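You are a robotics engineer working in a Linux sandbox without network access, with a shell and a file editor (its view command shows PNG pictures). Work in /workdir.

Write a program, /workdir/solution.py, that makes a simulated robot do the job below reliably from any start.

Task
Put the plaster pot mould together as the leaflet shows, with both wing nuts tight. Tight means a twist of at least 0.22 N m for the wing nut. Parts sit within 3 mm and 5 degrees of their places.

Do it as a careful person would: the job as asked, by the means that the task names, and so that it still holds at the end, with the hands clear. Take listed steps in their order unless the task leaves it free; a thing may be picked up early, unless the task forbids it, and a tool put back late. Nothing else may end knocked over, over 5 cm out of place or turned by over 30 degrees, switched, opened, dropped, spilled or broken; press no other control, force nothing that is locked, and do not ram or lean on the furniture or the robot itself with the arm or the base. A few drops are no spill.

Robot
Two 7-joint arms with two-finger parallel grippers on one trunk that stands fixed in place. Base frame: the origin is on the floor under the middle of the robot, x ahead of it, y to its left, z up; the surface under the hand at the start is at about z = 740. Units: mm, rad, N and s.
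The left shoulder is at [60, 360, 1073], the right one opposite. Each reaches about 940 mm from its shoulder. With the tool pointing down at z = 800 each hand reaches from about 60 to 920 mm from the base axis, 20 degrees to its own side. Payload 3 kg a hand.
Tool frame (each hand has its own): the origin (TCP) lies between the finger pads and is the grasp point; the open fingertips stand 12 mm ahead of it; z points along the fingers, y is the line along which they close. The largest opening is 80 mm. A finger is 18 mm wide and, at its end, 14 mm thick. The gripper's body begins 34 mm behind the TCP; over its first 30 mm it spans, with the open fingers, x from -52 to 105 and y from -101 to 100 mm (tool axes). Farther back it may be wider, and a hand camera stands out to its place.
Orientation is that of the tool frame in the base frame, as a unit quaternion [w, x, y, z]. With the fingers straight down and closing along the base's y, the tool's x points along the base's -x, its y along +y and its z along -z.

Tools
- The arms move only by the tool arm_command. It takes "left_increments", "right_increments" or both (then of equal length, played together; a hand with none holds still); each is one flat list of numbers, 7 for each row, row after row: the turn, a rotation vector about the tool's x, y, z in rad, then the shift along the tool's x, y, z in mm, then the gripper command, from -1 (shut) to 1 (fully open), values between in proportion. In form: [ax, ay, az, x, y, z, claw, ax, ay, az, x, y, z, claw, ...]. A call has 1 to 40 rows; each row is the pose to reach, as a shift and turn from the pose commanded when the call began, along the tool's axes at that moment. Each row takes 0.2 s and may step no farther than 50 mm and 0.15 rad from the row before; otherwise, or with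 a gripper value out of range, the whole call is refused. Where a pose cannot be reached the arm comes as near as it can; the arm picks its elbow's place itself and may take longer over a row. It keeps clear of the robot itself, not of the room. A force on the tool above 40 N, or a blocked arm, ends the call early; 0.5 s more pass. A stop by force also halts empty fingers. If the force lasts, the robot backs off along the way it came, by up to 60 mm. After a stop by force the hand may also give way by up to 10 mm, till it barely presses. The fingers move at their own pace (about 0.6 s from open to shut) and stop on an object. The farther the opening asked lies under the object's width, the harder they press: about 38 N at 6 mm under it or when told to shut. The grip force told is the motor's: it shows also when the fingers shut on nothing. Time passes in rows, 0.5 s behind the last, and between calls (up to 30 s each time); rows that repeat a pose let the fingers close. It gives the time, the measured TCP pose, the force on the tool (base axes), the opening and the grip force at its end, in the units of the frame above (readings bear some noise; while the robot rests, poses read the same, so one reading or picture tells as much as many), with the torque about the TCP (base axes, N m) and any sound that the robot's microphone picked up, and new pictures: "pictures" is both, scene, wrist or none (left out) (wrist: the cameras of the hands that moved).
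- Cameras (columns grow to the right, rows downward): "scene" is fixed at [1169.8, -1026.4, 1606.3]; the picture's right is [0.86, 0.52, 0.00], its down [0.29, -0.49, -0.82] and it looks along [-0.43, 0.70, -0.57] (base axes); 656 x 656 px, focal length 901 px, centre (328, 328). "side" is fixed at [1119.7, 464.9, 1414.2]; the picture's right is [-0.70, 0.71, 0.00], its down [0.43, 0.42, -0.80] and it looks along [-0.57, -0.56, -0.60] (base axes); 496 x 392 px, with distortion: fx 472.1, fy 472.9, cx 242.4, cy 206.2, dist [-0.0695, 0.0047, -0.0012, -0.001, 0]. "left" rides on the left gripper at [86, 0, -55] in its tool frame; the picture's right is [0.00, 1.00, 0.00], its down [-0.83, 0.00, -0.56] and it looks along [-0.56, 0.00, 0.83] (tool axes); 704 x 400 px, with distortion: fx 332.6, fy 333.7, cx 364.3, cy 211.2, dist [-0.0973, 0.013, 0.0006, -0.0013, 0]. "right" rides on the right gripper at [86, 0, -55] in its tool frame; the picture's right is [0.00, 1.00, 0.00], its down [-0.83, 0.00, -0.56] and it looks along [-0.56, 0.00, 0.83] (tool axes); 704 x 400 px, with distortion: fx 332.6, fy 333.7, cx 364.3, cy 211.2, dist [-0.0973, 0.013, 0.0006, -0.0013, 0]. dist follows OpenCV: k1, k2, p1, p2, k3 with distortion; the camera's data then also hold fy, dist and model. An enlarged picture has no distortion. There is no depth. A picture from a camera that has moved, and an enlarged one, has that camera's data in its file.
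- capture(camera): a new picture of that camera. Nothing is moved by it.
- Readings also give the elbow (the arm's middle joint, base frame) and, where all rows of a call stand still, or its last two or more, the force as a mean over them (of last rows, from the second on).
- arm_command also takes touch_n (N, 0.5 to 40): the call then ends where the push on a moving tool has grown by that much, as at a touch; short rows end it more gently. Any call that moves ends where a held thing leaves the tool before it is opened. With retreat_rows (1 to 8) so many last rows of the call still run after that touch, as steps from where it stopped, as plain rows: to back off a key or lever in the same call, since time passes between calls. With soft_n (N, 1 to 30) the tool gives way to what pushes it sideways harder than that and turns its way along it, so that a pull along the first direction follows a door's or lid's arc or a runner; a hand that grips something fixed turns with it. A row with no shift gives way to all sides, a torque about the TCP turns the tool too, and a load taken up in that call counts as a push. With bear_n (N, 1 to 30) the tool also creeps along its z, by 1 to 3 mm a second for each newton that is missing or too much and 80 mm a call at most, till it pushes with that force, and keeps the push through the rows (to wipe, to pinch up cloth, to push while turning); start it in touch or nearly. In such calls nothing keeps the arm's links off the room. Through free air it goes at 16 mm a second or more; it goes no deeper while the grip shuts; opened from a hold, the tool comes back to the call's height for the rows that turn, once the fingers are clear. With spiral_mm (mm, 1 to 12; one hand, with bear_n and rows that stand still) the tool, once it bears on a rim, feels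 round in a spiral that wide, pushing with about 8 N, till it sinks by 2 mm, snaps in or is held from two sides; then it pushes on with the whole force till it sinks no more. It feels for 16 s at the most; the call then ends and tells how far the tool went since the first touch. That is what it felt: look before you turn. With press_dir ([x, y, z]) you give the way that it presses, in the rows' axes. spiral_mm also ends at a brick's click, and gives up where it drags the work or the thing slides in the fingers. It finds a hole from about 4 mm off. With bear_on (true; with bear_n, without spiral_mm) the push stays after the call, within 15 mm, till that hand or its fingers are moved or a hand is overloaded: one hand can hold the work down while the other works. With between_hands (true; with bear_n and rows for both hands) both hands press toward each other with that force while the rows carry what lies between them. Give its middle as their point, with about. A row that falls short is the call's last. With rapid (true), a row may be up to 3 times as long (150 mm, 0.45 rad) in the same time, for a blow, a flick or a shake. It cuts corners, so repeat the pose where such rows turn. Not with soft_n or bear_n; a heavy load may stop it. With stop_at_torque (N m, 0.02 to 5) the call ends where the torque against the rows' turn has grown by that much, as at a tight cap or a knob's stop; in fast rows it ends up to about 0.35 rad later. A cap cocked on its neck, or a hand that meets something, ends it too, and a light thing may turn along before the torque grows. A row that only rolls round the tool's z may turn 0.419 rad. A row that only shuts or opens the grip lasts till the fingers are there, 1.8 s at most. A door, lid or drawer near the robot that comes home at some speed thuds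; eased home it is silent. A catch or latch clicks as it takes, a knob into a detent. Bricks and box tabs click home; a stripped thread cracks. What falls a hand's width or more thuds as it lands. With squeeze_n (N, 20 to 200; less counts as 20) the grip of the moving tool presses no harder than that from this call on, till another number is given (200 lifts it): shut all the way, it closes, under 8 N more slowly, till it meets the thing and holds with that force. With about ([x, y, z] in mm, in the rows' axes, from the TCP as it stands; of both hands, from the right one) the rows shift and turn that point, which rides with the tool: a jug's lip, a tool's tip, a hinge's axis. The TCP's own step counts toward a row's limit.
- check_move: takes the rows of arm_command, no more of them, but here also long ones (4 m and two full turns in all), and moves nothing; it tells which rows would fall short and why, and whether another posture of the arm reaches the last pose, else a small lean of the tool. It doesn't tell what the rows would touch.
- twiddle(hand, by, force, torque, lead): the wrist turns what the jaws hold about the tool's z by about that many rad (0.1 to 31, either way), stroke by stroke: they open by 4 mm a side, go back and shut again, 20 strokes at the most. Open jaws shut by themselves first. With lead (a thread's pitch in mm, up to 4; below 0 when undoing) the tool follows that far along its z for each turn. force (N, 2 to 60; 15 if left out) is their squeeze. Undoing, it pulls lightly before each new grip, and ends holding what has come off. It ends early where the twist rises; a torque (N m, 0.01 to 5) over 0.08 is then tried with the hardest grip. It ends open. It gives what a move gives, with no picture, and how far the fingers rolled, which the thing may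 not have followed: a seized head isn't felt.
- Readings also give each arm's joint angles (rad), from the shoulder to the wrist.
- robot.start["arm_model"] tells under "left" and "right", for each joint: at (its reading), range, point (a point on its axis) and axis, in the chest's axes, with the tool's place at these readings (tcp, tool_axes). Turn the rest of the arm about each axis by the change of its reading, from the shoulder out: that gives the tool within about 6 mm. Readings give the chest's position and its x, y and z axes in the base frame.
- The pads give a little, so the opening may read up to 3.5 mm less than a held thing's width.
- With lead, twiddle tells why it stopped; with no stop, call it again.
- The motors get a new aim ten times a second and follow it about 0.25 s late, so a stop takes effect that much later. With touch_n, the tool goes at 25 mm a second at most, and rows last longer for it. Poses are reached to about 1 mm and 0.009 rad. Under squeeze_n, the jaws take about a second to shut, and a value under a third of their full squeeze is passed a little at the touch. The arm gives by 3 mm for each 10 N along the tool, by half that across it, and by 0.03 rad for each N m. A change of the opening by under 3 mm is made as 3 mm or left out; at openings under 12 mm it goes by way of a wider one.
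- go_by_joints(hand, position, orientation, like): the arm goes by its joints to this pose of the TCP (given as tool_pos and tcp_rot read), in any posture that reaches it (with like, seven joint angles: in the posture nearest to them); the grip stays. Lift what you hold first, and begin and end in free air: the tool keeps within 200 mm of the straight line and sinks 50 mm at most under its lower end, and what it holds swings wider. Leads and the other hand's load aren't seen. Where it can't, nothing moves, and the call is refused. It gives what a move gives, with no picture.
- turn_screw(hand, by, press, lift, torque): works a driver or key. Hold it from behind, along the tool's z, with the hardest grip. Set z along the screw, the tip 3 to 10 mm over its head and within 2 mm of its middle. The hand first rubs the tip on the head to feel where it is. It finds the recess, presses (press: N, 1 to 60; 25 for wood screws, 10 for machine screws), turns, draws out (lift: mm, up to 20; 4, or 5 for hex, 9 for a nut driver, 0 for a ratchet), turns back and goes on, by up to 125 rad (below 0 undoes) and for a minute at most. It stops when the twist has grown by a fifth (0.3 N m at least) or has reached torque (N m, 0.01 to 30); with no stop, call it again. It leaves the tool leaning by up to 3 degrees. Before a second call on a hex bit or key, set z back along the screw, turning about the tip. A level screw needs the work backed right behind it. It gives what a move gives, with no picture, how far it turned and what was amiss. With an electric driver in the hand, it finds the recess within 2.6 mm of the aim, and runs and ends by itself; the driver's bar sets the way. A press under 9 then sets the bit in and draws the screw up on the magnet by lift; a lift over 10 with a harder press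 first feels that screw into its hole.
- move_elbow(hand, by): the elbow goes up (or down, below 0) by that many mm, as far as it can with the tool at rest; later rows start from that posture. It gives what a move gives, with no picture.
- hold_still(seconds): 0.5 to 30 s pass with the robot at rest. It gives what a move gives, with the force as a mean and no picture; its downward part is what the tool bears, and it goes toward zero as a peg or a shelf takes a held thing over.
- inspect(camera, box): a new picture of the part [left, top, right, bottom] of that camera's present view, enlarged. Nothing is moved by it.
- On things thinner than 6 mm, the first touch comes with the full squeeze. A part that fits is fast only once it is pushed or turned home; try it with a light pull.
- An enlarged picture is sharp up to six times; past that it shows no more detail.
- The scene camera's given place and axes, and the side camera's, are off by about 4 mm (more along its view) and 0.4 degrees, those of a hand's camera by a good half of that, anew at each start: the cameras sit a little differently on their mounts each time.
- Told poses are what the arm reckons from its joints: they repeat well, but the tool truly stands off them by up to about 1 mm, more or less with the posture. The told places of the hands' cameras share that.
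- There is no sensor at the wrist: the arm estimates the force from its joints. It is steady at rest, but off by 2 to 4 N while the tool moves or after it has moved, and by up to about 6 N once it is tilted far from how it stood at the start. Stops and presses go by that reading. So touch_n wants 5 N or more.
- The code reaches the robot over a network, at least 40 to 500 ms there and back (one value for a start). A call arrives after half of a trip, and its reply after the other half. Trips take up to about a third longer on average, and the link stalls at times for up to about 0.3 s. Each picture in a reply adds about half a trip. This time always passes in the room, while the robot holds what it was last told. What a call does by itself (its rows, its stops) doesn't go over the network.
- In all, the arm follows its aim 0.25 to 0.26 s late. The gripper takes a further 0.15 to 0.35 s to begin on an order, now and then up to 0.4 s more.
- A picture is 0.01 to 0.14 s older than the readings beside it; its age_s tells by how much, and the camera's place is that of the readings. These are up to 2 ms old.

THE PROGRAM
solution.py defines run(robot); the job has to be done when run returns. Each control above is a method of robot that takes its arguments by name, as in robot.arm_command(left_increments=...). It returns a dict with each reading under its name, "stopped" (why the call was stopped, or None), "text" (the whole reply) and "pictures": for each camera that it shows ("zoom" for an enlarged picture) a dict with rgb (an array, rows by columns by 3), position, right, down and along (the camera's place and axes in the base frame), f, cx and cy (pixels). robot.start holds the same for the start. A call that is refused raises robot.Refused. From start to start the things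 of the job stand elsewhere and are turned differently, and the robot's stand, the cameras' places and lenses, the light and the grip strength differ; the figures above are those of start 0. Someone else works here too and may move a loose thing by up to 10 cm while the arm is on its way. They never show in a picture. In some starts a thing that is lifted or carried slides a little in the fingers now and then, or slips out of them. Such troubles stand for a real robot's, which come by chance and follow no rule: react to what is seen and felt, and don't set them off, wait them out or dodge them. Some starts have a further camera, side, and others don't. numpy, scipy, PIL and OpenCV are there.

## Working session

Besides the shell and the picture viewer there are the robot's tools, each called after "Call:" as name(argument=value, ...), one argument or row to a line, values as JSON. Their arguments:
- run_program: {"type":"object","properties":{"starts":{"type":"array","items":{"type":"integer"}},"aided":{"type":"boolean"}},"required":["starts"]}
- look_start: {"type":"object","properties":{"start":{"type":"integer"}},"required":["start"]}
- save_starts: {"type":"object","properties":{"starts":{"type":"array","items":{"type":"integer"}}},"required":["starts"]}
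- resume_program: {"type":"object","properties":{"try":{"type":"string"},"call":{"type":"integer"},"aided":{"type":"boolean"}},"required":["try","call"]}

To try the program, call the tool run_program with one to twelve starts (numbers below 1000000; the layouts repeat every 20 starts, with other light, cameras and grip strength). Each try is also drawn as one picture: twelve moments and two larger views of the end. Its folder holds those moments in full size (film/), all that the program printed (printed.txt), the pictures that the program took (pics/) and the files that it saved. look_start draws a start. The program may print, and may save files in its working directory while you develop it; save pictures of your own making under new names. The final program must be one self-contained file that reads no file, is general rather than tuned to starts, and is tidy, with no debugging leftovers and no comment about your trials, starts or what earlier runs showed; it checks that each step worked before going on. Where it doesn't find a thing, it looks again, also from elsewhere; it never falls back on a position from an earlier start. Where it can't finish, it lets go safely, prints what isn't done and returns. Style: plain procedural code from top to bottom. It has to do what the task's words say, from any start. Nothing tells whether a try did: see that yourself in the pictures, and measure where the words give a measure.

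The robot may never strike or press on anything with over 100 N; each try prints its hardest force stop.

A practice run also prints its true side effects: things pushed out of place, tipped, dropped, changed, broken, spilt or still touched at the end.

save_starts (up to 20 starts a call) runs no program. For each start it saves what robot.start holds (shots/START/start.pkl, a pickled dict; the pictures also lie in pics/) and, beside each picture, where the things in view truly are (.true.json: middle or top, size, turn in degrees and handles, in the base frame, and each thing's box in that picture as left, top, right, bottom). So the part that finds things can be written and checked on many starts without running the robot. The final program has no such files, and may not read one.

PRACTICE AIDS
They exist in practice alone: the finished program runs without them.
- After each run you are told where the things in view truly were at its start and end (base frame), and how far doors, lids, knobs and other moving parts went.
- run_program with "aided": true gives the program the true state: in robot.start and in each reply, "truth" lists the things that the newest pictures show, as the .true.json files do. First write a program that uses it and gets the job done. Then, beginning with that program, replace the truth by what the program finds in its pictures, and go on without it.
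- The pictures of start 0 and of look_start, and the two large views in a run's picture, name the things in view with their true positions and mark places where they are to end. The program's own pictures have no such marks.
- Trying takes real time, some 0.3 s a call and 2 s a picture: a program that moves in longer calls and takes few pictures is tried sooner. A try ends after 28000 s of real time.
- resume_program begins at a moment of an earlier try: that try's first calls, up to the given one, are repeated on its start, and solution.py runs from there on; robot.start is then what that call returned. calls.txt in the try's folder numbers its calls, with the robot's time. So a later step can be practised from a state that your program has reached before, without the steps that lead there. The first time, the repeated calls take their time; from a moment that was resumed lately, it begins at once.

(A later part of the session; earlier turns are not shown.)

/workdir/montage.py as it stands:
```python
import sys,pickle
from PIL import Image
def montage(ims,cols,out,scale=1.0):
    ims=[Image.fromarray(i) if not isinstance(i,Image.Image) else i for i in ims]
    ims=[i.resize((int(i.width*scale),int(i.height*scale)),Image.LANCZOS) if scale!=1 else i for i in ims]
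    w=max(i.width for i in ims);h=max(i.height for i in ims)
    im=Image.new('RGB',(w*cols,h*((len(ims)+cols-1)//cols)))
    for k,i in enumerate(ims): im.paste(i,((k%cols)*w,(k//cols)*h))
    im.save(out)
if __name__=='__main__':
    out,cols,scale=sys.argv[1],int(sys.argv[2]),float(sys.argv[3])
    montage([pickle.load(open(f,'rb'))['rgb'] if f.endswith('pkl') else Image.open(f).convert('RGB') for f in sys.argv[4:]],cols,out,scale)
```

Call:
run_program(
  starts=[0,7],
  aided=true,
)

```text
start 0: the program ran to its end; ended at 54 s after 35 calls; force stops 0; side effects: none; picture: runs/016_start0/film.png
truly, at the start (base frame, mm): mould base middle [640.0, -78.0, 794.0], turned -5.0 degrees; plaster foot piece middle [593.0, -438.0, 763.0], turned -101.0 degrees; drain pin middle [487.0, -309.0, 764.0], turned 93.0 degrees; plaster side piece middle [476.0, -396.0, 774.0], turned 59.0 degrees; drain pin middle [549.0, -211.0, 746.0], turned 6.0 degrees; plaster side piece middle [760.0, 119.0, 754.0], turned 94.0 degrees; pouring plate middle [515.0, 160.0, 767.0], turned 90.0 degrees; wing nut middle [609.0, 124.0, 760.0], turned -103.0 degrees; wing nut middle [593.0, 232.0, 760.0], turned 133.0 degrees; ware board middle [601.0, -340.0, 752.0], turned 95.0 degrees; ware board middle [590.0, 160.0, 750.0], turned 90.0 degrees; leaflet middle [344.0, -80.0, 873.0], turned 90.0 degrees; tea towel middle [617.0, 454.0, 758.0], its own corners [[624.0, 441.0, 741.0], [670.0, 546.0, 745.0], [661.0, 539.0, 754.0], [509.0, 378.0, 741.0]], 30% lying open
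truly, at the end (base frame, mm): mould base middle [640.0, -78.0, 794.0], turned -5.0 degrees; plaster foot piece middle [593.0, -438.0, 763.0], turned -101.0 degrees; drain pin middle [487.0, -309.0, 764.0], turned 93.0 degrees; plaster side piece middle [476.0, -396.0, 774.0], turned 59.0 degrees; drain pin middle [549.0, -211.0, 746.0], turned 6.0 degrees; plaster side piece middle [760.0, 119.0, 754.0], turned 94.0 degrees; pouring plate middle [515.0, 160.0, 767.0], turned 90.0 degrees; wing nut middle [609.0, 124.0, 760.0], turned -103.0 degrees; wing nut middle [593.0, 232.0, 760.0], turned 133.0 degrees; tea towel middle [617.0, 454.0, 758.0], its own corners [[624.0, 441.0, 741.0], [670.0, 546.0, 745.0], [661.0, 539.0, 754.0], [509.0, 378.0, 741.0]], 30% lying open; ware board middle [601.0, -340.0, 752.0], turned 95.0 degrees; leaflet middle [421.0, 830.0, 873.0], turned 90.0 degrees
truly, parts that move: pink mailer left inner wall turns from 90 (shut) to 0 (open) degrees: 0 at the start, 0 to 0 on the way, 0 at the end; pink mailer left lid wing turns from 90 (shut) to 0 (open) degrees: 0 at the start, 0 to 0 on the way, 0 at the end; pink mailer left wall top turns from 90 (shut) to 0 (open) degrees: 0 at the start, 0 to 0 on the way, 0 at the end; pink mailer left back ear turns from 90 (shut) to 0 (open) degrees: 0 at the start, 0 to 0 on the way, 0 at the end; pink mailer left outer wall turns from 90 (shut) to 0 (open) degrees: -0 at the start, -0 to -0 on the way, -0 at the end
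cal 0.84 [0. 1. 1. 1. 1. 2.]
cal 0.87 [1. 2. 1. 1. 1. 1.]

start 7: the program ran to its end; ended at 48 s after 35 calls; force stops 0; side effects: none; picture: runs/016_start7/film.png
truly, at the start (base frame, mm): mould base middle [668.0, 85.0, 794.0], turned -21.0 degrees; plaster foot piece middle [705.0, 356.0, 763.0], turned -87.0 degrees; drain pin middle [622.0, 413.0, 764.0], turned -29.0 degrees; plaster side piece middle [785.0, 360.0, 775.0], turned 93.0 degrees; drain pin middle [791.0, 457.0, 764.0], turned -145.0 degrees; plaster side piece middle [679.0, -115.0, 775.0], turned -46.0 degrees; pouring plate middle [785.0, -160.0, 767.0], turned -90.0 degrees; wing nut middle [638.0, -268.0, 760.0], turned 136.0 degrees; wing nut middle [559.0, -150.0, 747.0], turned 71.0 degrees; ware board middle [710.0, -160.0, 750.0], turned -90.0 degrees
truly, at the end (base frame, mm): mould base middle [668.0, 85.0, 794.0], turned -21.0 degrees; plaster foot piece middle [705.0, 356.0, 763.0], turned -87.0 degrees; drain pin middle [622.0, 413.0, 764.0], turned -29.0 degrees; plaster side piece middle [785.0, 360.0, 775.0], turned 93.0 degrees; drain pin middle [791.0, 457.0, 764.0], turned -145.0 degrees; plaster side piece middle [679.0, -115.0, 775.0], turned -46.0 degrees; pouring plate middle [785.0, -160.0, 767.0], turned -90.0 degrees; wing nut middle [638.0, -268.0, 760.0], turned 136.0 degrees; wing nut middle [559.0, -150.0, 747.0], turned 71.0 degrees; pink mailer left inner wall middle [460.0, -643.0, 741.0], turned to 0.0 degrees (shut 90.0, open 0.0); pink mailer left wall top middle [460.0, -678.0, 741.0], turned to 0.0 degrees (shut 90.0, open 0.0); tea towel middle [683.0, -454.0, 758.0], its own corners [[676.0, -440.0, 741.0], [630.0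, -546.0, 745.0], [639.0, -539.0, 754.0], [792.0, -378.0, 741.0]], 30% lying open; pink mailer left outer wall middle [460.0, -714.0, 741.0], turned to -0.0 degrees (shut 90.0, open 0.0); pink mailer left back ear middle [545.0, -726.0, 741.0], turned to 0.0 degrees (shut 90.0, open 0.0); pink mailer left front ear middle [375.0, -726.0, 741.0], turned to -0.0 degrees (shut 90.0, open 0.0); ware board middle [710.0, 356.0, 752.0], turned -87.0 degrees
truly, parts that move: pink mailer left inner wall turns from 90 (shut) to 0 (open) degrees: 0 at the start, 0 to 0 on the way, 0 at the end; pink mailer left outer wall turns from 90 (shut) to 0 (open) degrees: -0 at the start, -0 to -0 on the way, -0 at the end; pink mailer left back ear turns from 90 (shut) to 0 (open) degrees: 0 at the start, 0 to 0 on the way, 0 at the end; pink mailer left front ear turns from 90 (shut) to 0 (open) degrees: -0 at the start, -0 to -0 on the way, -0 at the end; pink mailer left lid wing turns from 90 (shut) to 0 (open) degrees: 0 at the start, 0 to 0 on the way, 0 at the end; pink mailer left wall top turns from 90 (shut) to 0 (open) degrees: 0 at the start, 0 to 0 on the way, 0 at the end
cal 0.82 [1. 1. 1. 1. 0. 0.]
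cal 0.83 [1. 1. 0. 1. 1. 1.]
```

```bash
cd /workdir; python3 - <<'E'
import pickle,glob
from montage import montage
ims=[]
for f in sorted(glob.glob('runs/016_*/survey.pkl')):
    d=pickle.load(open(f,'rb')); ims+=[v['rgb'] for v in d['views']]; print(f,d['views'][0]['f'],d['views'][0]['rgb'].shape)
montage(ims,6,'tmp/m.png',0.38)
E
```

```text
runs/016_start0/survey.pkl 476.1 (397, 704, 3)
runs/016_start7/survey.pkl 476.1 (397, 704, 3)
```

View /workdir/tmp/m.png

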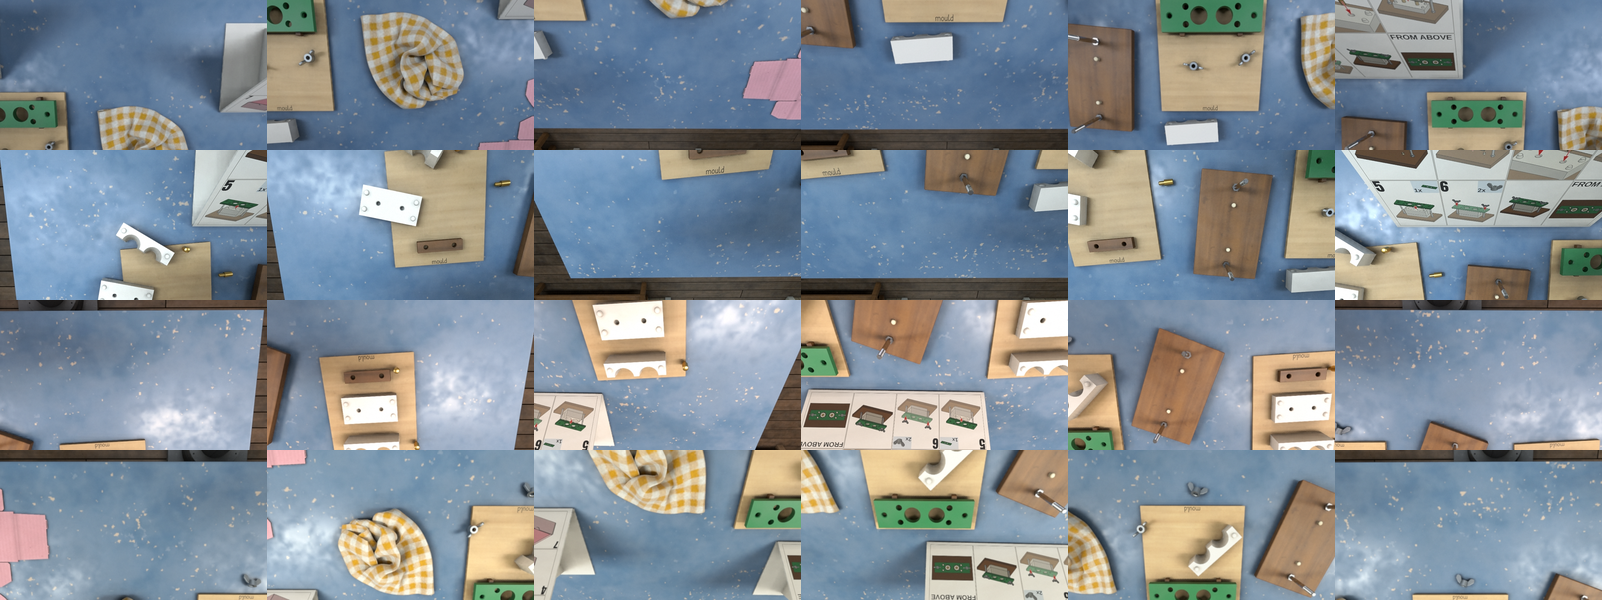

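Call:
run_program(
  starts=[1,2,3,4,5,6,8,9,10],
  aided=true,
)

```text
start 1: the program ran to its end; ended at 47 s after 35 calls; force stops 0; side effects: none; picture: runs/017_start1/film.png
truly, at the start (base frame, mm): mould base middle [630.0, 0.0, 794.0], turned 89.0 degrees; plaster foot piece middle [594.0, -240.0, 763.0], turned 89.0 degrees; drain pin middle [637.0, -361.0, 755.0], turned -99.0 degrees; plaster side piece middle [488.0, -269.0, 775.0], turned -100.0 degrees; drain pin middle [714.0, -332.0, 755.0], turned 25.0 degrees; plaster side piece middle [611.0, 288.0, 775.0], turned 98.0 degrees; pouring plate middle [531.0, 277.0, 767.0], turned 98.0 degrees; wing nut middle [674.0, 215.0, 760.0], turned -156.0 degrees; wing nut middle [667.0, 275.0, 760.0], turned -109.0 degrees; ware board middle [606.0, 288.0, 750.0], turned 98.0 degrees; leaflet middle [316.0, -41.0, 873.0], turned 91.0 degrees; ware board middle [589.0, -240.0, 752.0], turned 89.0 degrees; tea towel middle [617.0, 554.0, 758.0], its own corners [[624.0, 540.0, 741.0], [670.0, 646.0, 745.0], [662.0, 639.0, 754.0], [509.0, 478.0, 741.0]], 30% lying open
truly, at the end (base frame, mm): mould base middle [630.0, 0.0, 794.0], turned 89.0 degrees; plaster foot piece middle [594.0, -240.0, 763.0], turned 89.0 degrees; drain pin middle [637.0, -361.0, 755.0], turned -99.0 degrees; plaster side piece middle [488.0, -269.0, 775.0], turned -100.0 degrees; drain pin middle [714.0, -332.0, 755.0], turned 25.0 degrees; plaster side piece middle [611.0, 288.0, 775.0], turned 98.0 degrees; pouring plate middle [531.0, 277.0, 767.0], turned 98.0 degrees; wing nut middle [674.0, 215.0, 760.0], turned -156.0 degrees; wing nut middle [667.0, 275.0, 760.0], turned -109.0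 degrees; tea towel middle [617.0, 554.0, 758.0], its own corners [[624.0, 540.0, 741.0], [670.0, 646.0, 745.0], [662.0, 639.0, 754.0], [509.0, 478.0, 741.0]], 30% lying open; ware board middle [606.0, 288.0, 750.0], turned 98.0 degrees; ware board middle [589.0, -240.0, 752.0], turned 89.0 degrees
cal 0.86 [1. 1. 1. 1. 0. 1.]
cal 0.85 [1. 1. 1. 1. 1. 1.]

start 2: the program ran to its end; ended at 55 s after 35 calls; force stops 0; side effects: none; picture: runs/017_start2/film.png
truly, at the start (base frame, mm): mould base middle [631.0, 170.0, 794.0], turned 14.0 degrees; plaster foot piece middle [698.0, 391.0, 763.0], turned -88.0 degrees; drain pin middle [571.0, 296.0, 746.0], turned 80.0 degrees; plaster side piece middle [825.0, 478.0, 774.0], turned -115.0 degrees; drain pin middle [654.0, 472.0, 764.0], turned 62.0 degrees; plaster side piece middle [673.0, -47.0, 775.0], turned 53.0 degrees; pouring plate middle [774.0, -108.0, 767.0], turned -92.0 degrees; wing nut middle [620.0, -237.0, 748.0], turned 0.0 degrees; wing nut middle [554.0, -113.0, 748.0], turned 86.0 degrees; ware board middle [699.0, -105.0, 750.0], turned -92.0 degrees; tea towel middle [683.0, -404.0, 758.0], its own corners [[676.0, -390.0, 741.0], [630.0, -496.0, 745.0], [639.0, -489.0, 754.0], [791.0, -328.0, 741.0]], 30% lying open; ware board middle [703.0, 392.0, 752.0], turned -88.0 degrees
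truly, at the end (base frame, mm): mould base middle [631.0, 170.0, 794.0], turned 14.0 degrees; plaster foot piece middle [698.0, 391.0, 763.0], turned -88.0 degrees; drain pin middle [571.0, 296.0, 746.0], turned 80.0 degrees; plaster side piece middle [825.0, 478.0, 774.0], turned -115.0 degrees; drain pin middle [654.0, 472.0, 764.0], turned 62.0 degrees; plaster side piece middle [673.0, -47.0, 775.0], turned 53.0 degrees; pouring plate middle [774.0, -108.0, 767.0], turned -92.0 degrees; wing nut middle [620.0, -237.0, 748.0], turned 0.0 degrees; wing nut middle [554.0, -113.0, 748.0], turned 86.0 degrees; pink mailer left inner wall middle [460.0, -593.0, 741.0], turned to 0.0 degrees (shut 90.0, open 0.0); pink mailer left wall top middle [460.0, -628.0, 741.0], turned to 0.0 degrees (shut 90.0, open 0.0); pink mailer left outer wall middle [460.0, -664.0, 741.0], turned to -0.0 degrees (shut 90.0, open 0.0); pink mailer left back ear middle [545.0, -676.0, 741.0], turned to 0.0 degrees (shut 90.0, open 0.0); pink mailer left front ear middle [375.0, -676.0, 741.0], turned to -0.0 degrees (shut 90.0, open 0.0); tea towel middle [683.0, -404.0, 758.0], its own corners [[676.0, -390.0, 741.0], [630.0, -496.0, 745.0], [639.0, -489.0, 754.0], [791.0, -328.0, 741.0]], 30% lying open; ware board middle [703.0, 392.0, 752.0], turned -88.0 degrees
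truly, parts that move: pink mailer left inner wall turns from 90 (shut) to 0 (open) degrees: 0 at the start, 0 to 0 on the way, 0 at the end; pink mailer left wall top turns from 90 (shut) to 0 (open) degrees: 0 at the start, 0 to 0 on the way, 0 at the end; pink mailer left outer wall turns from 90 (shut) to 0 (open) degrees: -0 at the start, -0 to -0 on the way, -0 at the end; pink mailer left front ear turns from 90 (shut) to 0 (open) degrees: -0 at the start, -0 to -0 on the way, -0 at the end; pink mailer left lid wing turns from 90 (shut) to 0 (open) degrees: 0 at the start, 0 to 0 on the way, 0 at the end; pink mailer left back ear turns from 90 (shut) to 0 (open) degrees: 0 at the start, 0 to 0 on the way, 0 at the end
cal 0.83 [1. 0. 1. 2. 1. 1.]
cal 0.81 [2. 1. 1. 1. 1. 1.]

start 3: the program ran to its end; ended at 47 s after 35 calls; force stops 0; side effects: none; picture: runs/017_start3/film.png
truly, at the start (base frame, mm): mould base middle [643.0, 30.0, 794.0], turned 20.0 degrees; plaster foot piece middle [657.0, 287.0, 763.0], turned -87.0 degrees; drain pin middle [646.0, 416.0, 746.0], turned -170.0 degrees; plaster side piece middle [536.0, 207.0, 774.0], turned 125.0 degrees; drain pin middle [717.0, 196.0, 764.0], turned -127.0 degrees; plaster side piece middle [612.0, -189.0, 775.0], turned 47.0 degrees; pouring plate middle [722.0, -222.0, 767.0], turned -91.0 degrees; wing nut middle [532.0, -240.0, 760.0], turned 169.0 degrees; wing nut middle [573.0, -353.0, 748.0], turned -179.0 degrees; ware board middle [647.0, -221.0, 750.0], turned -91.0 degrees; ware board middle [662.0, 287.0, 752.0], turned -87.0 degrees; tea towel middle [633.0, -504.0, 758.0], its own corners [[626.0, -490.0, 741.0], [580.0, -596.0, 745.0], [589.0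, -589.0, 754.0], [742.0, -428.0, 741.0]], 30% lying open
truly, at the end (base frame, mm): mould base middle [643.0, 30.0, 794.0], turned 20.0 degrees; plaster foot piece middle [657.0, 287.0, 763.0], turned -87.0 degrees; drain pin middle [646.0, 416.0, 746.0], turned -170.0 degrees; plaster side piece middle [536.0, 207.0, 774.0], turned 125.0 degrees; drain pin middle [717.0, 196.0, 764.0], turned -127.0 degrees; plaster side piece middle [612.0, -189.0, 775.0], turned 47.0 degrees; pouring plate middle [722.0, -222.0, 767.0], turned -91.0 degrees; wing nut middle [532.0, -240.0, 760.0], turned 169.0 degrees; wing nut middle [573.0, -353.0, 748.0], turned -179.0 degrees; tea towel middle [633.0, -504.0, 758.0], its own corners [[626.0, -490.0, 741.0], [580.0, -596.0, 745.0], [589.0, -589.0, 754.0], [742.0, -428.0, 741.0]], 30% lying open; pink mailer left inner wall middle [410.0, -693.0, 741.0], turned to 0.0 degrees (shut 90.0, open 0.0); pink mailer left wall top middle [410.0, -728.0, 741.0], turned to 0.0 degrees (shut 90.0, open 0.0); pink mailer left outer wall middle [410.0, -764.0, 741.0], turned to -0.0 degrees (shut 90.0, open 0.0); pink mailer left back ear middle [495.0, -776.0, 741.0], turned to 0.0 degrees (shut 90.0, open 0.0); ware board middle [662.0, 287.0, 752.0], turned -87.0 degrees
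truly, parts that move: pink mailer left inner wall turns from 90 (shut) to 0 (open) degrees: 0 at the start, 0 to 0 on the way, 0 at the end; pink mailer left wall top turns from 90 (shut) to 0 (open) degrees: 0 at the start, 0 to 0 on the way, 0 at the end; pink mailer left outer wall turns from 90 (shut) to 0 (open) degrees: -0 at the start, -0 to -0 on the way, -0 at the end; pink mailer left back ear turns from 90 (shut) to 0 (open) degrees: 0 at the start, 0 to 0 on the way, 0 at the end
cal 0.80 [1. 0. 0. 1. 1. 1.]
cal 0.86 [1. 0. 1. 1. 1. 1.]

start 4: the program ran to its end; ended at 51 s after 35 calls; force stops 0; side effects: none; picture: runs/017_start4/film.png
truly, at the start (base frame, mm): mould base middle [656.0, 71.0, 794.0], turned 11.0 degrees; plaster foot piece middle [649.0, 396.0, 763.0], turned -47.0 degrees; drain pin middle [554.0, 365.0, 764.0], turned 10.0 degrees; plaster side piece middle [762.0, 374.0, 775.0], turned -113.0 degrees; drain pin middle [529.0, 256.0, 755.0], turned -146.0 degrees; plaster side piece middle [574.0, -246.0, 775.0], turned -9.0 degrees; pouring plate middle [722.0, -170.0, 767.0], turned -78.0 degrees; wing nut middle [575.0, -134.0, 760.0], turned 106.0 degrees; wing nut middle [616.0, -347.0, 751.0], turned 83.0 degrees; ware board middle [648.0, -185.0, 750.0], turned -78.0 degrees; ware board middle [660.0, 300.0, 752.0], turned -90.0 degrees; tea towel middle [633.0, -504.0, 758.0], its own corners [[626.0, -491.0, 741.0], [580.0, -596.0, 745.0], [589.0, -589.0, 754.0], [741.0, -428.0, 741.0]], 30% lying open; leaflet middle [924.0, -20.0, 873.0], turned -92.0 degrees
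truly, at the end (base frame, mm): mould base middle [656.0, 71.0, 794.0], turned 11.0 degrees; plaster foot piece middle [649.0, 396.0, 763.0], turned -47.0 degrees; drain pin middle [554.0, 365.0, 764.0], turned 10.0 degrees; plaster side piece middle [762.0, 374.0, 775.0], turned -113.0 degrees; drain pin middle [529.0, 256.0, 755.0], turned -146.0 degrees; plaster side piece middle [574.0, -246.0, 775.0], turned -9.0 degrees; pouring plate middle [722.0, -170.0, 767.0], turned -78.0 degrees; wing nut middle [575.0, -134.0, 760.0], turned 106.0 degrees; wing nut middle [616.0, -347.0, 751.0], turned 83.0 degrees; tea towel middle [633.0, -504.0, 758.0], its own corners [[626.0, -491.0, 741.0], [580.0, -596.0, 745.0], [589.0, -589.0, 754.0], [741.0, -428.0, 741.0]], 30% lying open; pink mailer left inner wall middle [410.0, -693.0, 741.0], turned to 0.0 degrees (shut 90.0, open 0.0); pink mailer left wall top middle [410.0, -728.0, 741.0], turned to 0.0 degrees (shut 90.0, open 0.0); ware board middle [660.0, 300.0, 752.0], turned -90.0 degrees; pink mailer left outer wall middle [410.0, -764.0, 741.0], turned to -0.0 degrees (shut 90.0, open 0.0); pink mailer left back ear middle [495.0, -776.0, 741.0], turned to 0.0 degrees (shut 90.0, open 0.0)
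truly, parts that move: pink mailer left inner wall turns from 90 (shut) to 0 (open) degrees: 0 at the start, 0 to 0 on the way, 0 at the end; pink mailer left wall top turns from 90 (shut) to 0 (open) degrees: 0 at the start, 0 to 0 on the way, 0 at the end; pink mailer left outer wall turns from 90 (shut) to 0 (open) degrees: -0 at the start, -0 to -0 on the way, -0 at the end; pink mailer left back ear turns from 90 (shut) to 0 (open) degrees: 0 at the start, 0 to 0 on the way, 0 at the end
cal 0.79 [0. 1. 1. 2. 1. 0.]
cal 0.84 [1. 2. 2. 1. 1. 1.]

start 5: the program ran to its end; ended at 44 s after 35 calls; force stops 0; side effects: none; picture: runs/017_start5/film.png
truly, at the start (base frame, mm): mould base middle [650.0, 60.0, 794.0], turned -37.0 degrees; plaster foot piece middle [655.0, 300.0, 763.0], turned -90.0 degrees; drain pin middle [541.0, 337.0, 764.0], turned -172.0 degrees; plaster side piece middle [757.0, 290.0, 775.0], turned -100.0 degrees; drain pin middle [608.0, 390.0, 764.0], turned 58.0 degrees; plaster side piece middle [552.0, -301.0, 775.0], turned -117.0 degrees; pouring plate middle [734.0, -203.0, 767.0], turned -91.0 degrees; wing nut middle [653.0, -188.0, 760.0], turned -105.0 degrees; wing nut middle [708.0, -345.0, 751.0], turned 145.0 degrees; ware board middle [660.0, 300.0, 752.0], turned -90.0 degrees; ware board middle [659.0, -201.0, 750.0], turned -91.0 degrees
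truly, at the end (base frame, mm): mould base middle [650.0, 60.0, 794.0], turned -37.0 degrees; plaster foot piece middle [655.0, 300.0, 763.0], turned -90.0 degrees; drain pin middle [541.0, 337.0, 764.0], turned -172.0 degrees; plaster side piece middle [757.0, 290.0, 775.0], turned -100.0 degrees; drain pin middle [608.0, 390.0, 764.0], turned 58.0 degrees; plaster side piece middle [552.0, -301.0, 775.0], turned -117.0 degrees; pouring plate middle [734.0, -203.0, 767.0], turned -91.0 degrees; wing nut middle [653.0, -188.0, 760.0], turned -105.0 degrees; wing nut middle [708.0, -345.0, 751.0], turned 145.0 degrees; tea towel middle [633.0, -504.0, 758.0], its own corners [[626.0, -491.0, 741.0], [580.0, -596.0, 745.0], [589.0, -589.0, 754.0], [741.0, -428.0, 741.0]], 30% lying open; pink mailer left inner wall middle [410.0, -693.0, 741.0], turned to 0.0 degrees (shut 90.0, open 0.0); pink mailer left wall top middle [410.0, -728.0, 741.0], turned to 0.0 degrees (shut 90.0, open 0.0); ware board middle [660.0, 300.0, 752.0], turned -90.0 degrees; pink mailer left outer wall middle [410.0, -764.0, 741.0], turned to -0.0 degrees (shut 90.0, open 0.0); pink mailer left back ear middle [495.0, -776.0, 741.0], turned to 0.0 degrees (shut 90.0, open 0.0)
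truly, parts that move: pink mailer left inner wall turns from 90 (shut) to 0 (open) degrees: 0 at the start, 0 to 0 on the way, 0 at the end; pink mailer left wall top turns from 90 (shut) to 0 (open) degrees: 0 at the start, 0 to 0 on the way, 0 at the end; pink mailer left outer wall turns from 90 (shut) to 0 (open) degrees: -0 at the start, -0 to -0 on the way, -0 at the end; pink mailer left back ear turns from 90 (shut) to 0 (open) degrees: 0 at the start, 0 to 0 on the way, 0 at the end
cal 0.84 [2. 1. 1. 1. 1. 1.]
cal 0.86 [1. 1. 1. 2. 1. 1.]

start 6: the program ran to its end; ended at 46 s after 35 calls; force stops 0; side effects: none; picture: runs/017_start6/film.png
truly, at the start (base frame, mm): mould base middle [649.0, 134.0, 794.0], turned 14.0 degrees; plaster foot piece middle [704.0, 404.0, 763.0], turned -87.0 degrees; drain pin middle [586.0, 487.0, 764.0], turned -14.0 degrees; plaster side piece middle [790.0, 348.0, 775.0], turned -104.0 degrees; drain pin middle [787.0, 507.0, 764.0], turned 12.0 degrees; plaster side piece middle [598.0, -133.0, 775.0], turned 5.0 degrees; pouring plate middle [785.0, -110.0, 767.0], turned -90.0 degrees; wing nut middle [565.0, -206.0, 748.0], turned -91.0 degrees; wing nut middle [640.0, -214.0, 760.0], turned -132.0 degrees; ware board middle [710.0, -110.0, 750.0], turned -90.0 degrees; ware board middle [709.0, 404.0, 752.0], turned -87.0 degrees; tea towel middle [683.0, -404.0, 758.0], its own corners [[676.0, -391.0, 741.0], [630.0, -496.0, 745.0], [639.0, -489.0, 754.0], [791.0, -328.0, 741.0]], 30% lying open
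truly, at the end (base frame, mm): mould base middle [649.0, 134.0, 794.0], turned 14.0 degrees; plaster foot piece middle [704.0, 404.0, 763.0], turned -87.0 degrees; drain pin middle [586.0, 487.0, 764.0], turned -14.0 degrees; plaster side piece middle [790.0, 348.0, 775.0], turned -104.0 degrees; drain pin middle [787.0, 507.0, 764.0], turned 12.0 degrees; plaster side piece middle [598.0, -133.0, 775.0], turned 5.0 degrees; pouring plate middle [785.0, -110.0, 767.0], turned -90.0 degrees; wing nut middle [565.0, -206.0, 748.0], turned -91.0 degrees; wing nut middle [640.0, -214.0, 760.0], turned -132.0 degrees; pink mailer left inner wall middle [460.0, -593.0, 741.0], turned to 0.0 degrees (shut 90.0, open 0.0); pink mailer left wall top middle [460.0, -628.0, 741.0], turned to 0.0 degrees (shut 90.0, open 0.0); pink mailer left outer wall middle [460.0, -664.0, 741.0], turned to -0.0 degrees (shut 90.0, open 0.0); pink mailer left back ear middle [545.0, -676.0, 741.0], turned to 0.0 degrees (shut 90.0, open 0.0); pink mailer left front ear middle [374.0, -676.0, 741.0], turned to -0.0 degrees (shut 90.0, open 0.0); tea towel middle [683.0, -404.0, 758.0], its own corners [[676.0, -391.0, 741.0], [630.0, -496.0, 745.0], [639.0, -489.0, 754.0], [791.0, -328.0, 741.0]], 30% lying open; pink mailer left lid wing middle [631.0, -684.0, 741.0], turned to 0.0 degrees (shut 90.0, open 0.0)
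truly, parts that move: pink mailer left inner wall turns from 90 (shut) to 0 (open) degrees: 0 at the start, 0 to 0 on the way, 0 at the end; pink mailer left wall top turns from 90 (shut) to 0 (open) degrees: 0 at the start, 0 to 0 on the way, 0 at the end; pink mailer left outer wall turns from 90 (shut) to 0 (open) degrees: -0 at the start, -0 to -0 on the way, -0 at the end; pink mailer left back ear turns from 90 (shut) to 0 (open) degrees: 0 at the start, 0 to 0 on the way, 0 at the end; pink mailer left front ear turns from 90 (shut) to 0 (open) degrees: -0 at the start, -0 to -0 on the way, -0 at the end; pink mailer left lid wing turns from 90 (shut) to 0 (open) degrees: 0 at the start, 0 to 0 on the way, 0 at the end
cal 0.83 [2. 1. 1. 2. 1. 1.]
cal 0.80 [1. 1. 1. 1. 1. 1.]

start 8: the program ran to its end; ended at 44 s after 35 calls; force stops 0; side effects: none; picture: runs/017_start8/film.png
truly, at the start (base frame, mm): mould base middle [741.0, 43.0, 794.0], turned -161.0 degrees; plaster foot piece middle [748.0, 308.0, 763.0], turned -88.0 degrees; drain pin middle [640.0, 236.0, 764.0], turned -131.0 degrees; plaster side piece middle [828.0, 311.0, 775.0], turned 92.0 degrees; drain pin middle [627.0, 336.0, 755.0], turned 165.0 degrees; plaster side piece middle [706.0, -145.0, 775.0], turned 86.0 degrees; pouring plate middle [823.0, -215.0, 767.0], turned -94.0 degrees; wing nut middle [648.0, -133.0, 760.0], turned -17.0 degrees; wing nut middle [654.0, -301.0, 760.0], turned -111.0 degrees; ware board middle [749.0, -210.0, 750.0], turned -94.0 degrees; tea towel middle [733.0, -504.0, 758.0], its own corners [[726.0, -490.0, 741.0], [680.0, -596.0, 745.0], [689.0, -589.0, 754.0], [842.0, -428.0, 741.0]], 30% lying open; ware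 board middle [753.0, 308.0, 752.0], turned -88.0 degrees
truly, at the end (base frame, mm): mould base middle [741.0, 43.0, 794.0], turned -161.0 degrees; plaster foot piece middle [748.0, 308.0, 763.0], turned -88.0 degrees; drain pin middle [640.0, 236.0, 764.0], turned -131.0 degrees; plaster side piece middle [828.0, 311.0, 775.0], turned 92.0 degrees; drain pin middle [627.0, 336.0, 755.0], turned 165.0 degrees; plaster side piece middle [706.0, -145.0, 775.0], turned 86.0 degrees; pouring plate middle [823.0, -215.0, 767.0], turned -94.0 degrees; wing nut middle [648.0, -133.0, 760.0], turned -17.0 degrees; wing nut middle [654.0, -301.0, 760.0], turned -111.0 degrees; pink mailer left inner wall middle [510.0, -693.0, 741.0], turned to 0.0 degrees (shut 90.0, open 0.0); pink mailer left wall top middle [510.0, -728.0, 741.0], turned to 0.0 degrees (shut 90.0, open 0.0); tea towel middle [733.0, -504.0, 758.0], its own corners [[726.0, -490.0, 741.0], [680.0, -596.0, 745.0], [689.0, -589.0, 754.0], [842.0, -428.0, 741.0]], 30% lying open; pink mailer left outer wall middle [510.0, -764.0, 741.0], turned to -0.0 degrees (shut 90.0, open 0.0); pink mailer left front ear middle [425.0, -776.0, 741.0], turned to -0.0 degrees (shut 90.0, open 0.0)
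truly, parts that move: pink mailer left inner wall turns from 90 (shut) to 0 (open) degrees: 0 at the start, 0 to 0 on the way, 0 at the end; pink mailer left wall top turns from 90 (shut) to 0 (open) degrees: 0 at the start, 0 to 0 on the way, 0 at the end; pink mailer left outer wall turns from 90 (shut) to 0 (open) degrees: -0 at the start, -0 to -0 on the way, -0 at the end; pink mailer left front ear turns from 90 (shut) to 0 (open) degrees: -0 at the start, -0 to -0 on the way, -0 at the end
cal 0.80 [1. 1. 1. 1. 1. 1.]
cal 0.82 [1. 1. 1. 0. 1. 1.]

start 9: the program ran to its end; ended at 49 s after 35 calls; force stops 0; side effects: none; picture: runs/017_start9/film.png
truly, at the start (base frame, mm): mould base middle [610.0, 20.0, 794.0], turned 151.0 degrees; plaster foot piece middle [657.0, 289.0, 763.0], turned -93.0 degrees; drain pin middle [562.0, 369.0, 764.0], turned 82.0 degrees; plaster side piece middle [742.0, 257.0, 775.0], turned -102.0 degrees; drain pin middle [556.0, 239.0, 764.0], turned -164.0 degrees; plaster side piece middle [645.0, -229.0, 775.0], turned -92.0 degrees; pouring plate middle [725.0, -231.0, 767.0], turned -92.0 degrees; wing nut middle [586.0, -256.0, 760.0], turned -10.0 degrees; wing nut middle [529.0, -328.0, 760.0], turned 49.0 degrees; ware board middle [650.0, -229.0, 750.0], turned -92.0 degrees; ware board middle [662.0, 289.0, 752.0], turned -93.0 degrees; tea towel middle [633.0, -504.0, 758.0], its own corners [[626.0, -491.0, 741.0], [580.0, -596.0, 745.0], [589.0, -589.0, 754.0], [741.0, -428.0, 741.0]], 30% lying open; leaflet middle [912.0, 20.0, 873.0], turned -87.0 degrees
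truly, at the end (base frame, mm): mould base middle [610.0, 20.0, 794.0], turned 151.0 degrees; plaster foot piece middle [657.0, 289.0, 763.0], turned -93.0 degrees; drain pin middle [562.0, 369.0, 764.0], turned 82.0 degrees; plaster side piece middle [742.0, 257.0, 775.0], turned -102.0 degrees; drain pin middle [556.0, 239.0, 764.0], turned -164.0 degrees; plaster side piece middle [645.0, -229.0, 775.0], turned -92.0 degrees; pouring plate middle [725.0, -231.0, 767.0], turned -92.0 degrees; wing nut middle [586.0, -256.0, 760.0], turned -10.0 degrees; wing nut middle [529.0, -328.0, 760.0], turned 49.0 degrees; tea towel middle [633.0, -504.0, 758.0], its own corners [[626.0, -491.0, 741.0], [580.0, -596.0, 745.0], [589.0, -589.0, 754.0], [741.0, -428.0, 741.0]], 30% lying open; pink mailer left inner wall middle [410.0, -693.0, 741.0], turned to 0.0 degrees (shut 90.0, open 0.0); pink mailer left wall top middle [410.0, -728.0, 741.0], turned to 0.0 degrees (shut 90.0, open 0.0); pink mailer left outer wall middle [410.0, -764.0, 741.0], turned to -0.0 degrees (shut 90.0, open 0.0); ware board middle [662.0, 289.0, 752.0], turned -93.0 degrees; pink mailer left back ear middle [495.0, -776.0, 741.0], turned to 0.0 degrees (shut 90.0, open 0.0)
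truly, parts that move: pink mailer left inner wall turns from 90 (shut) to 0 (open) degrees: 0 at the start, 0 to 0 on the way, 0 at the end; pink mailer left wall top turns from 90 (shut) to 0 (open) degrees: 0 at the start, 0 to 0 on the way, 0 at the end; pink mailer left outer wall turns from 90 (shut) to 0 (open) degrees: -0 at the start, -0 to -0 on the way, -0 at the end; pink mailer left back ear turns from 90 (shut) to 0 (open) degrees: 0 at the start, 0 to 0 on the way, 0 at the end
cal 0.82 [1. 1. 1. 2. 1. 0.]
cal 0.84 [1. 1. 1. 1. 1. 0.]

start 10: the program ran to its end; ended at 51 s after 35 calls; force stops 0; side effects: none; picture: runs/017_start10/film.png
truly, at the start (base frame, mm): mould base middle [707.0, 32.0, 794.0], turned -5.0 degrees; plaster foot piece middle [835.0, 356.0, 761.0], turned -101.0 degrees; drain pin middle [735.0, 396.0, 755.0], turned 166.0 degrees; plaster side piece middle [796.0, 187.0, 775.0], turned -82.0 degrees; drain pin middle [690.0, 373.0, 764.0], turned -51.0 degrees; plaster side piece middle [701.0, -224.0, 775.0], turned -88.0 degrees; pouring plate middle [781.0, -222.0, 767.0], turned -88.0 degrees; wing nut middle [624.0, -217.0, 760.0], turned 4.0 degrees; wing nut middle [665.0, -307.0, 760.0], turned 98.0 degrees; ware board middle [703.0, 291.0, 752.0], turned -93.0 degrees; ware board middle [706.0, -224.0, 750.0], turned -88.0 degrees
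truly, at the end (base frame, mm): mould base middle [707.0, 32.0, 794.0], turned -5.0 degrees; plaster foot piece middle [835.0, 356.0, 761.0], turned -101.0 degrees; drain pin middle [735.0, 396.0, 755.0], turned 166.0 degrees; plaster side piece middle [796.0, 187.0, 775.0], turned -82.0 degrees; drain pin middle [690.0, 373.0, 764.0], turned -51.0 degrees; plaster side piece middle [701.0, -224.0, 775.0], turned -88.0 degrees; pouring plate middle [781.0, -222.0, 767.0], turned -88.0 degrees; wing nut middle [624.0, -217.0, 760.0], turned 4.0 degrees; wing nut middle [665.0, -307.0, 760.0], turned 98.0 degrees; tea towel middle [683.0, -504.0, 758.0], its own corners [[676.0, -491.0, 741.0], [630.0, -596.0, 745.0], [639.0, -589.0, 754.0], [791.0, -428.0, 741.0]], 30% lying open; pink mailer left inner wall middle [460.0, -693.0, 741.0], turned to 0.0 degrees (shut 90.0, open 0.0); pink mailer left wall top middle [460.0, -728.0, 741.0], turned to 0.0 degrees (shut 90.0, open 0.0); pink mailer left outer wall middle [460.0, -764.0, 741.0], turned to -0.0 degrees (shut 90.0, open 0.0)
truly, parts that move: pink mailer left inner wall turns from 90 (shut) to 0 (open) degrees: 0 at the start, 0 to 0 on the way, 0 at the end; pink mailer left wall top turns from 90 (shut) to 0 (open) degrees: 0 at the start, 0 to 0 on the way, 0 at the end; pink mailer left outer wall turns from 90 (shut) to 0 (open) degrees: -0 at the start, -0 to -0 on the way, -0 at the end
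cal 0.81 [1. 1. 0. 1. 1. 1.]
cal 0.81 [1. 2. 1. 1. 1. 1.]
```

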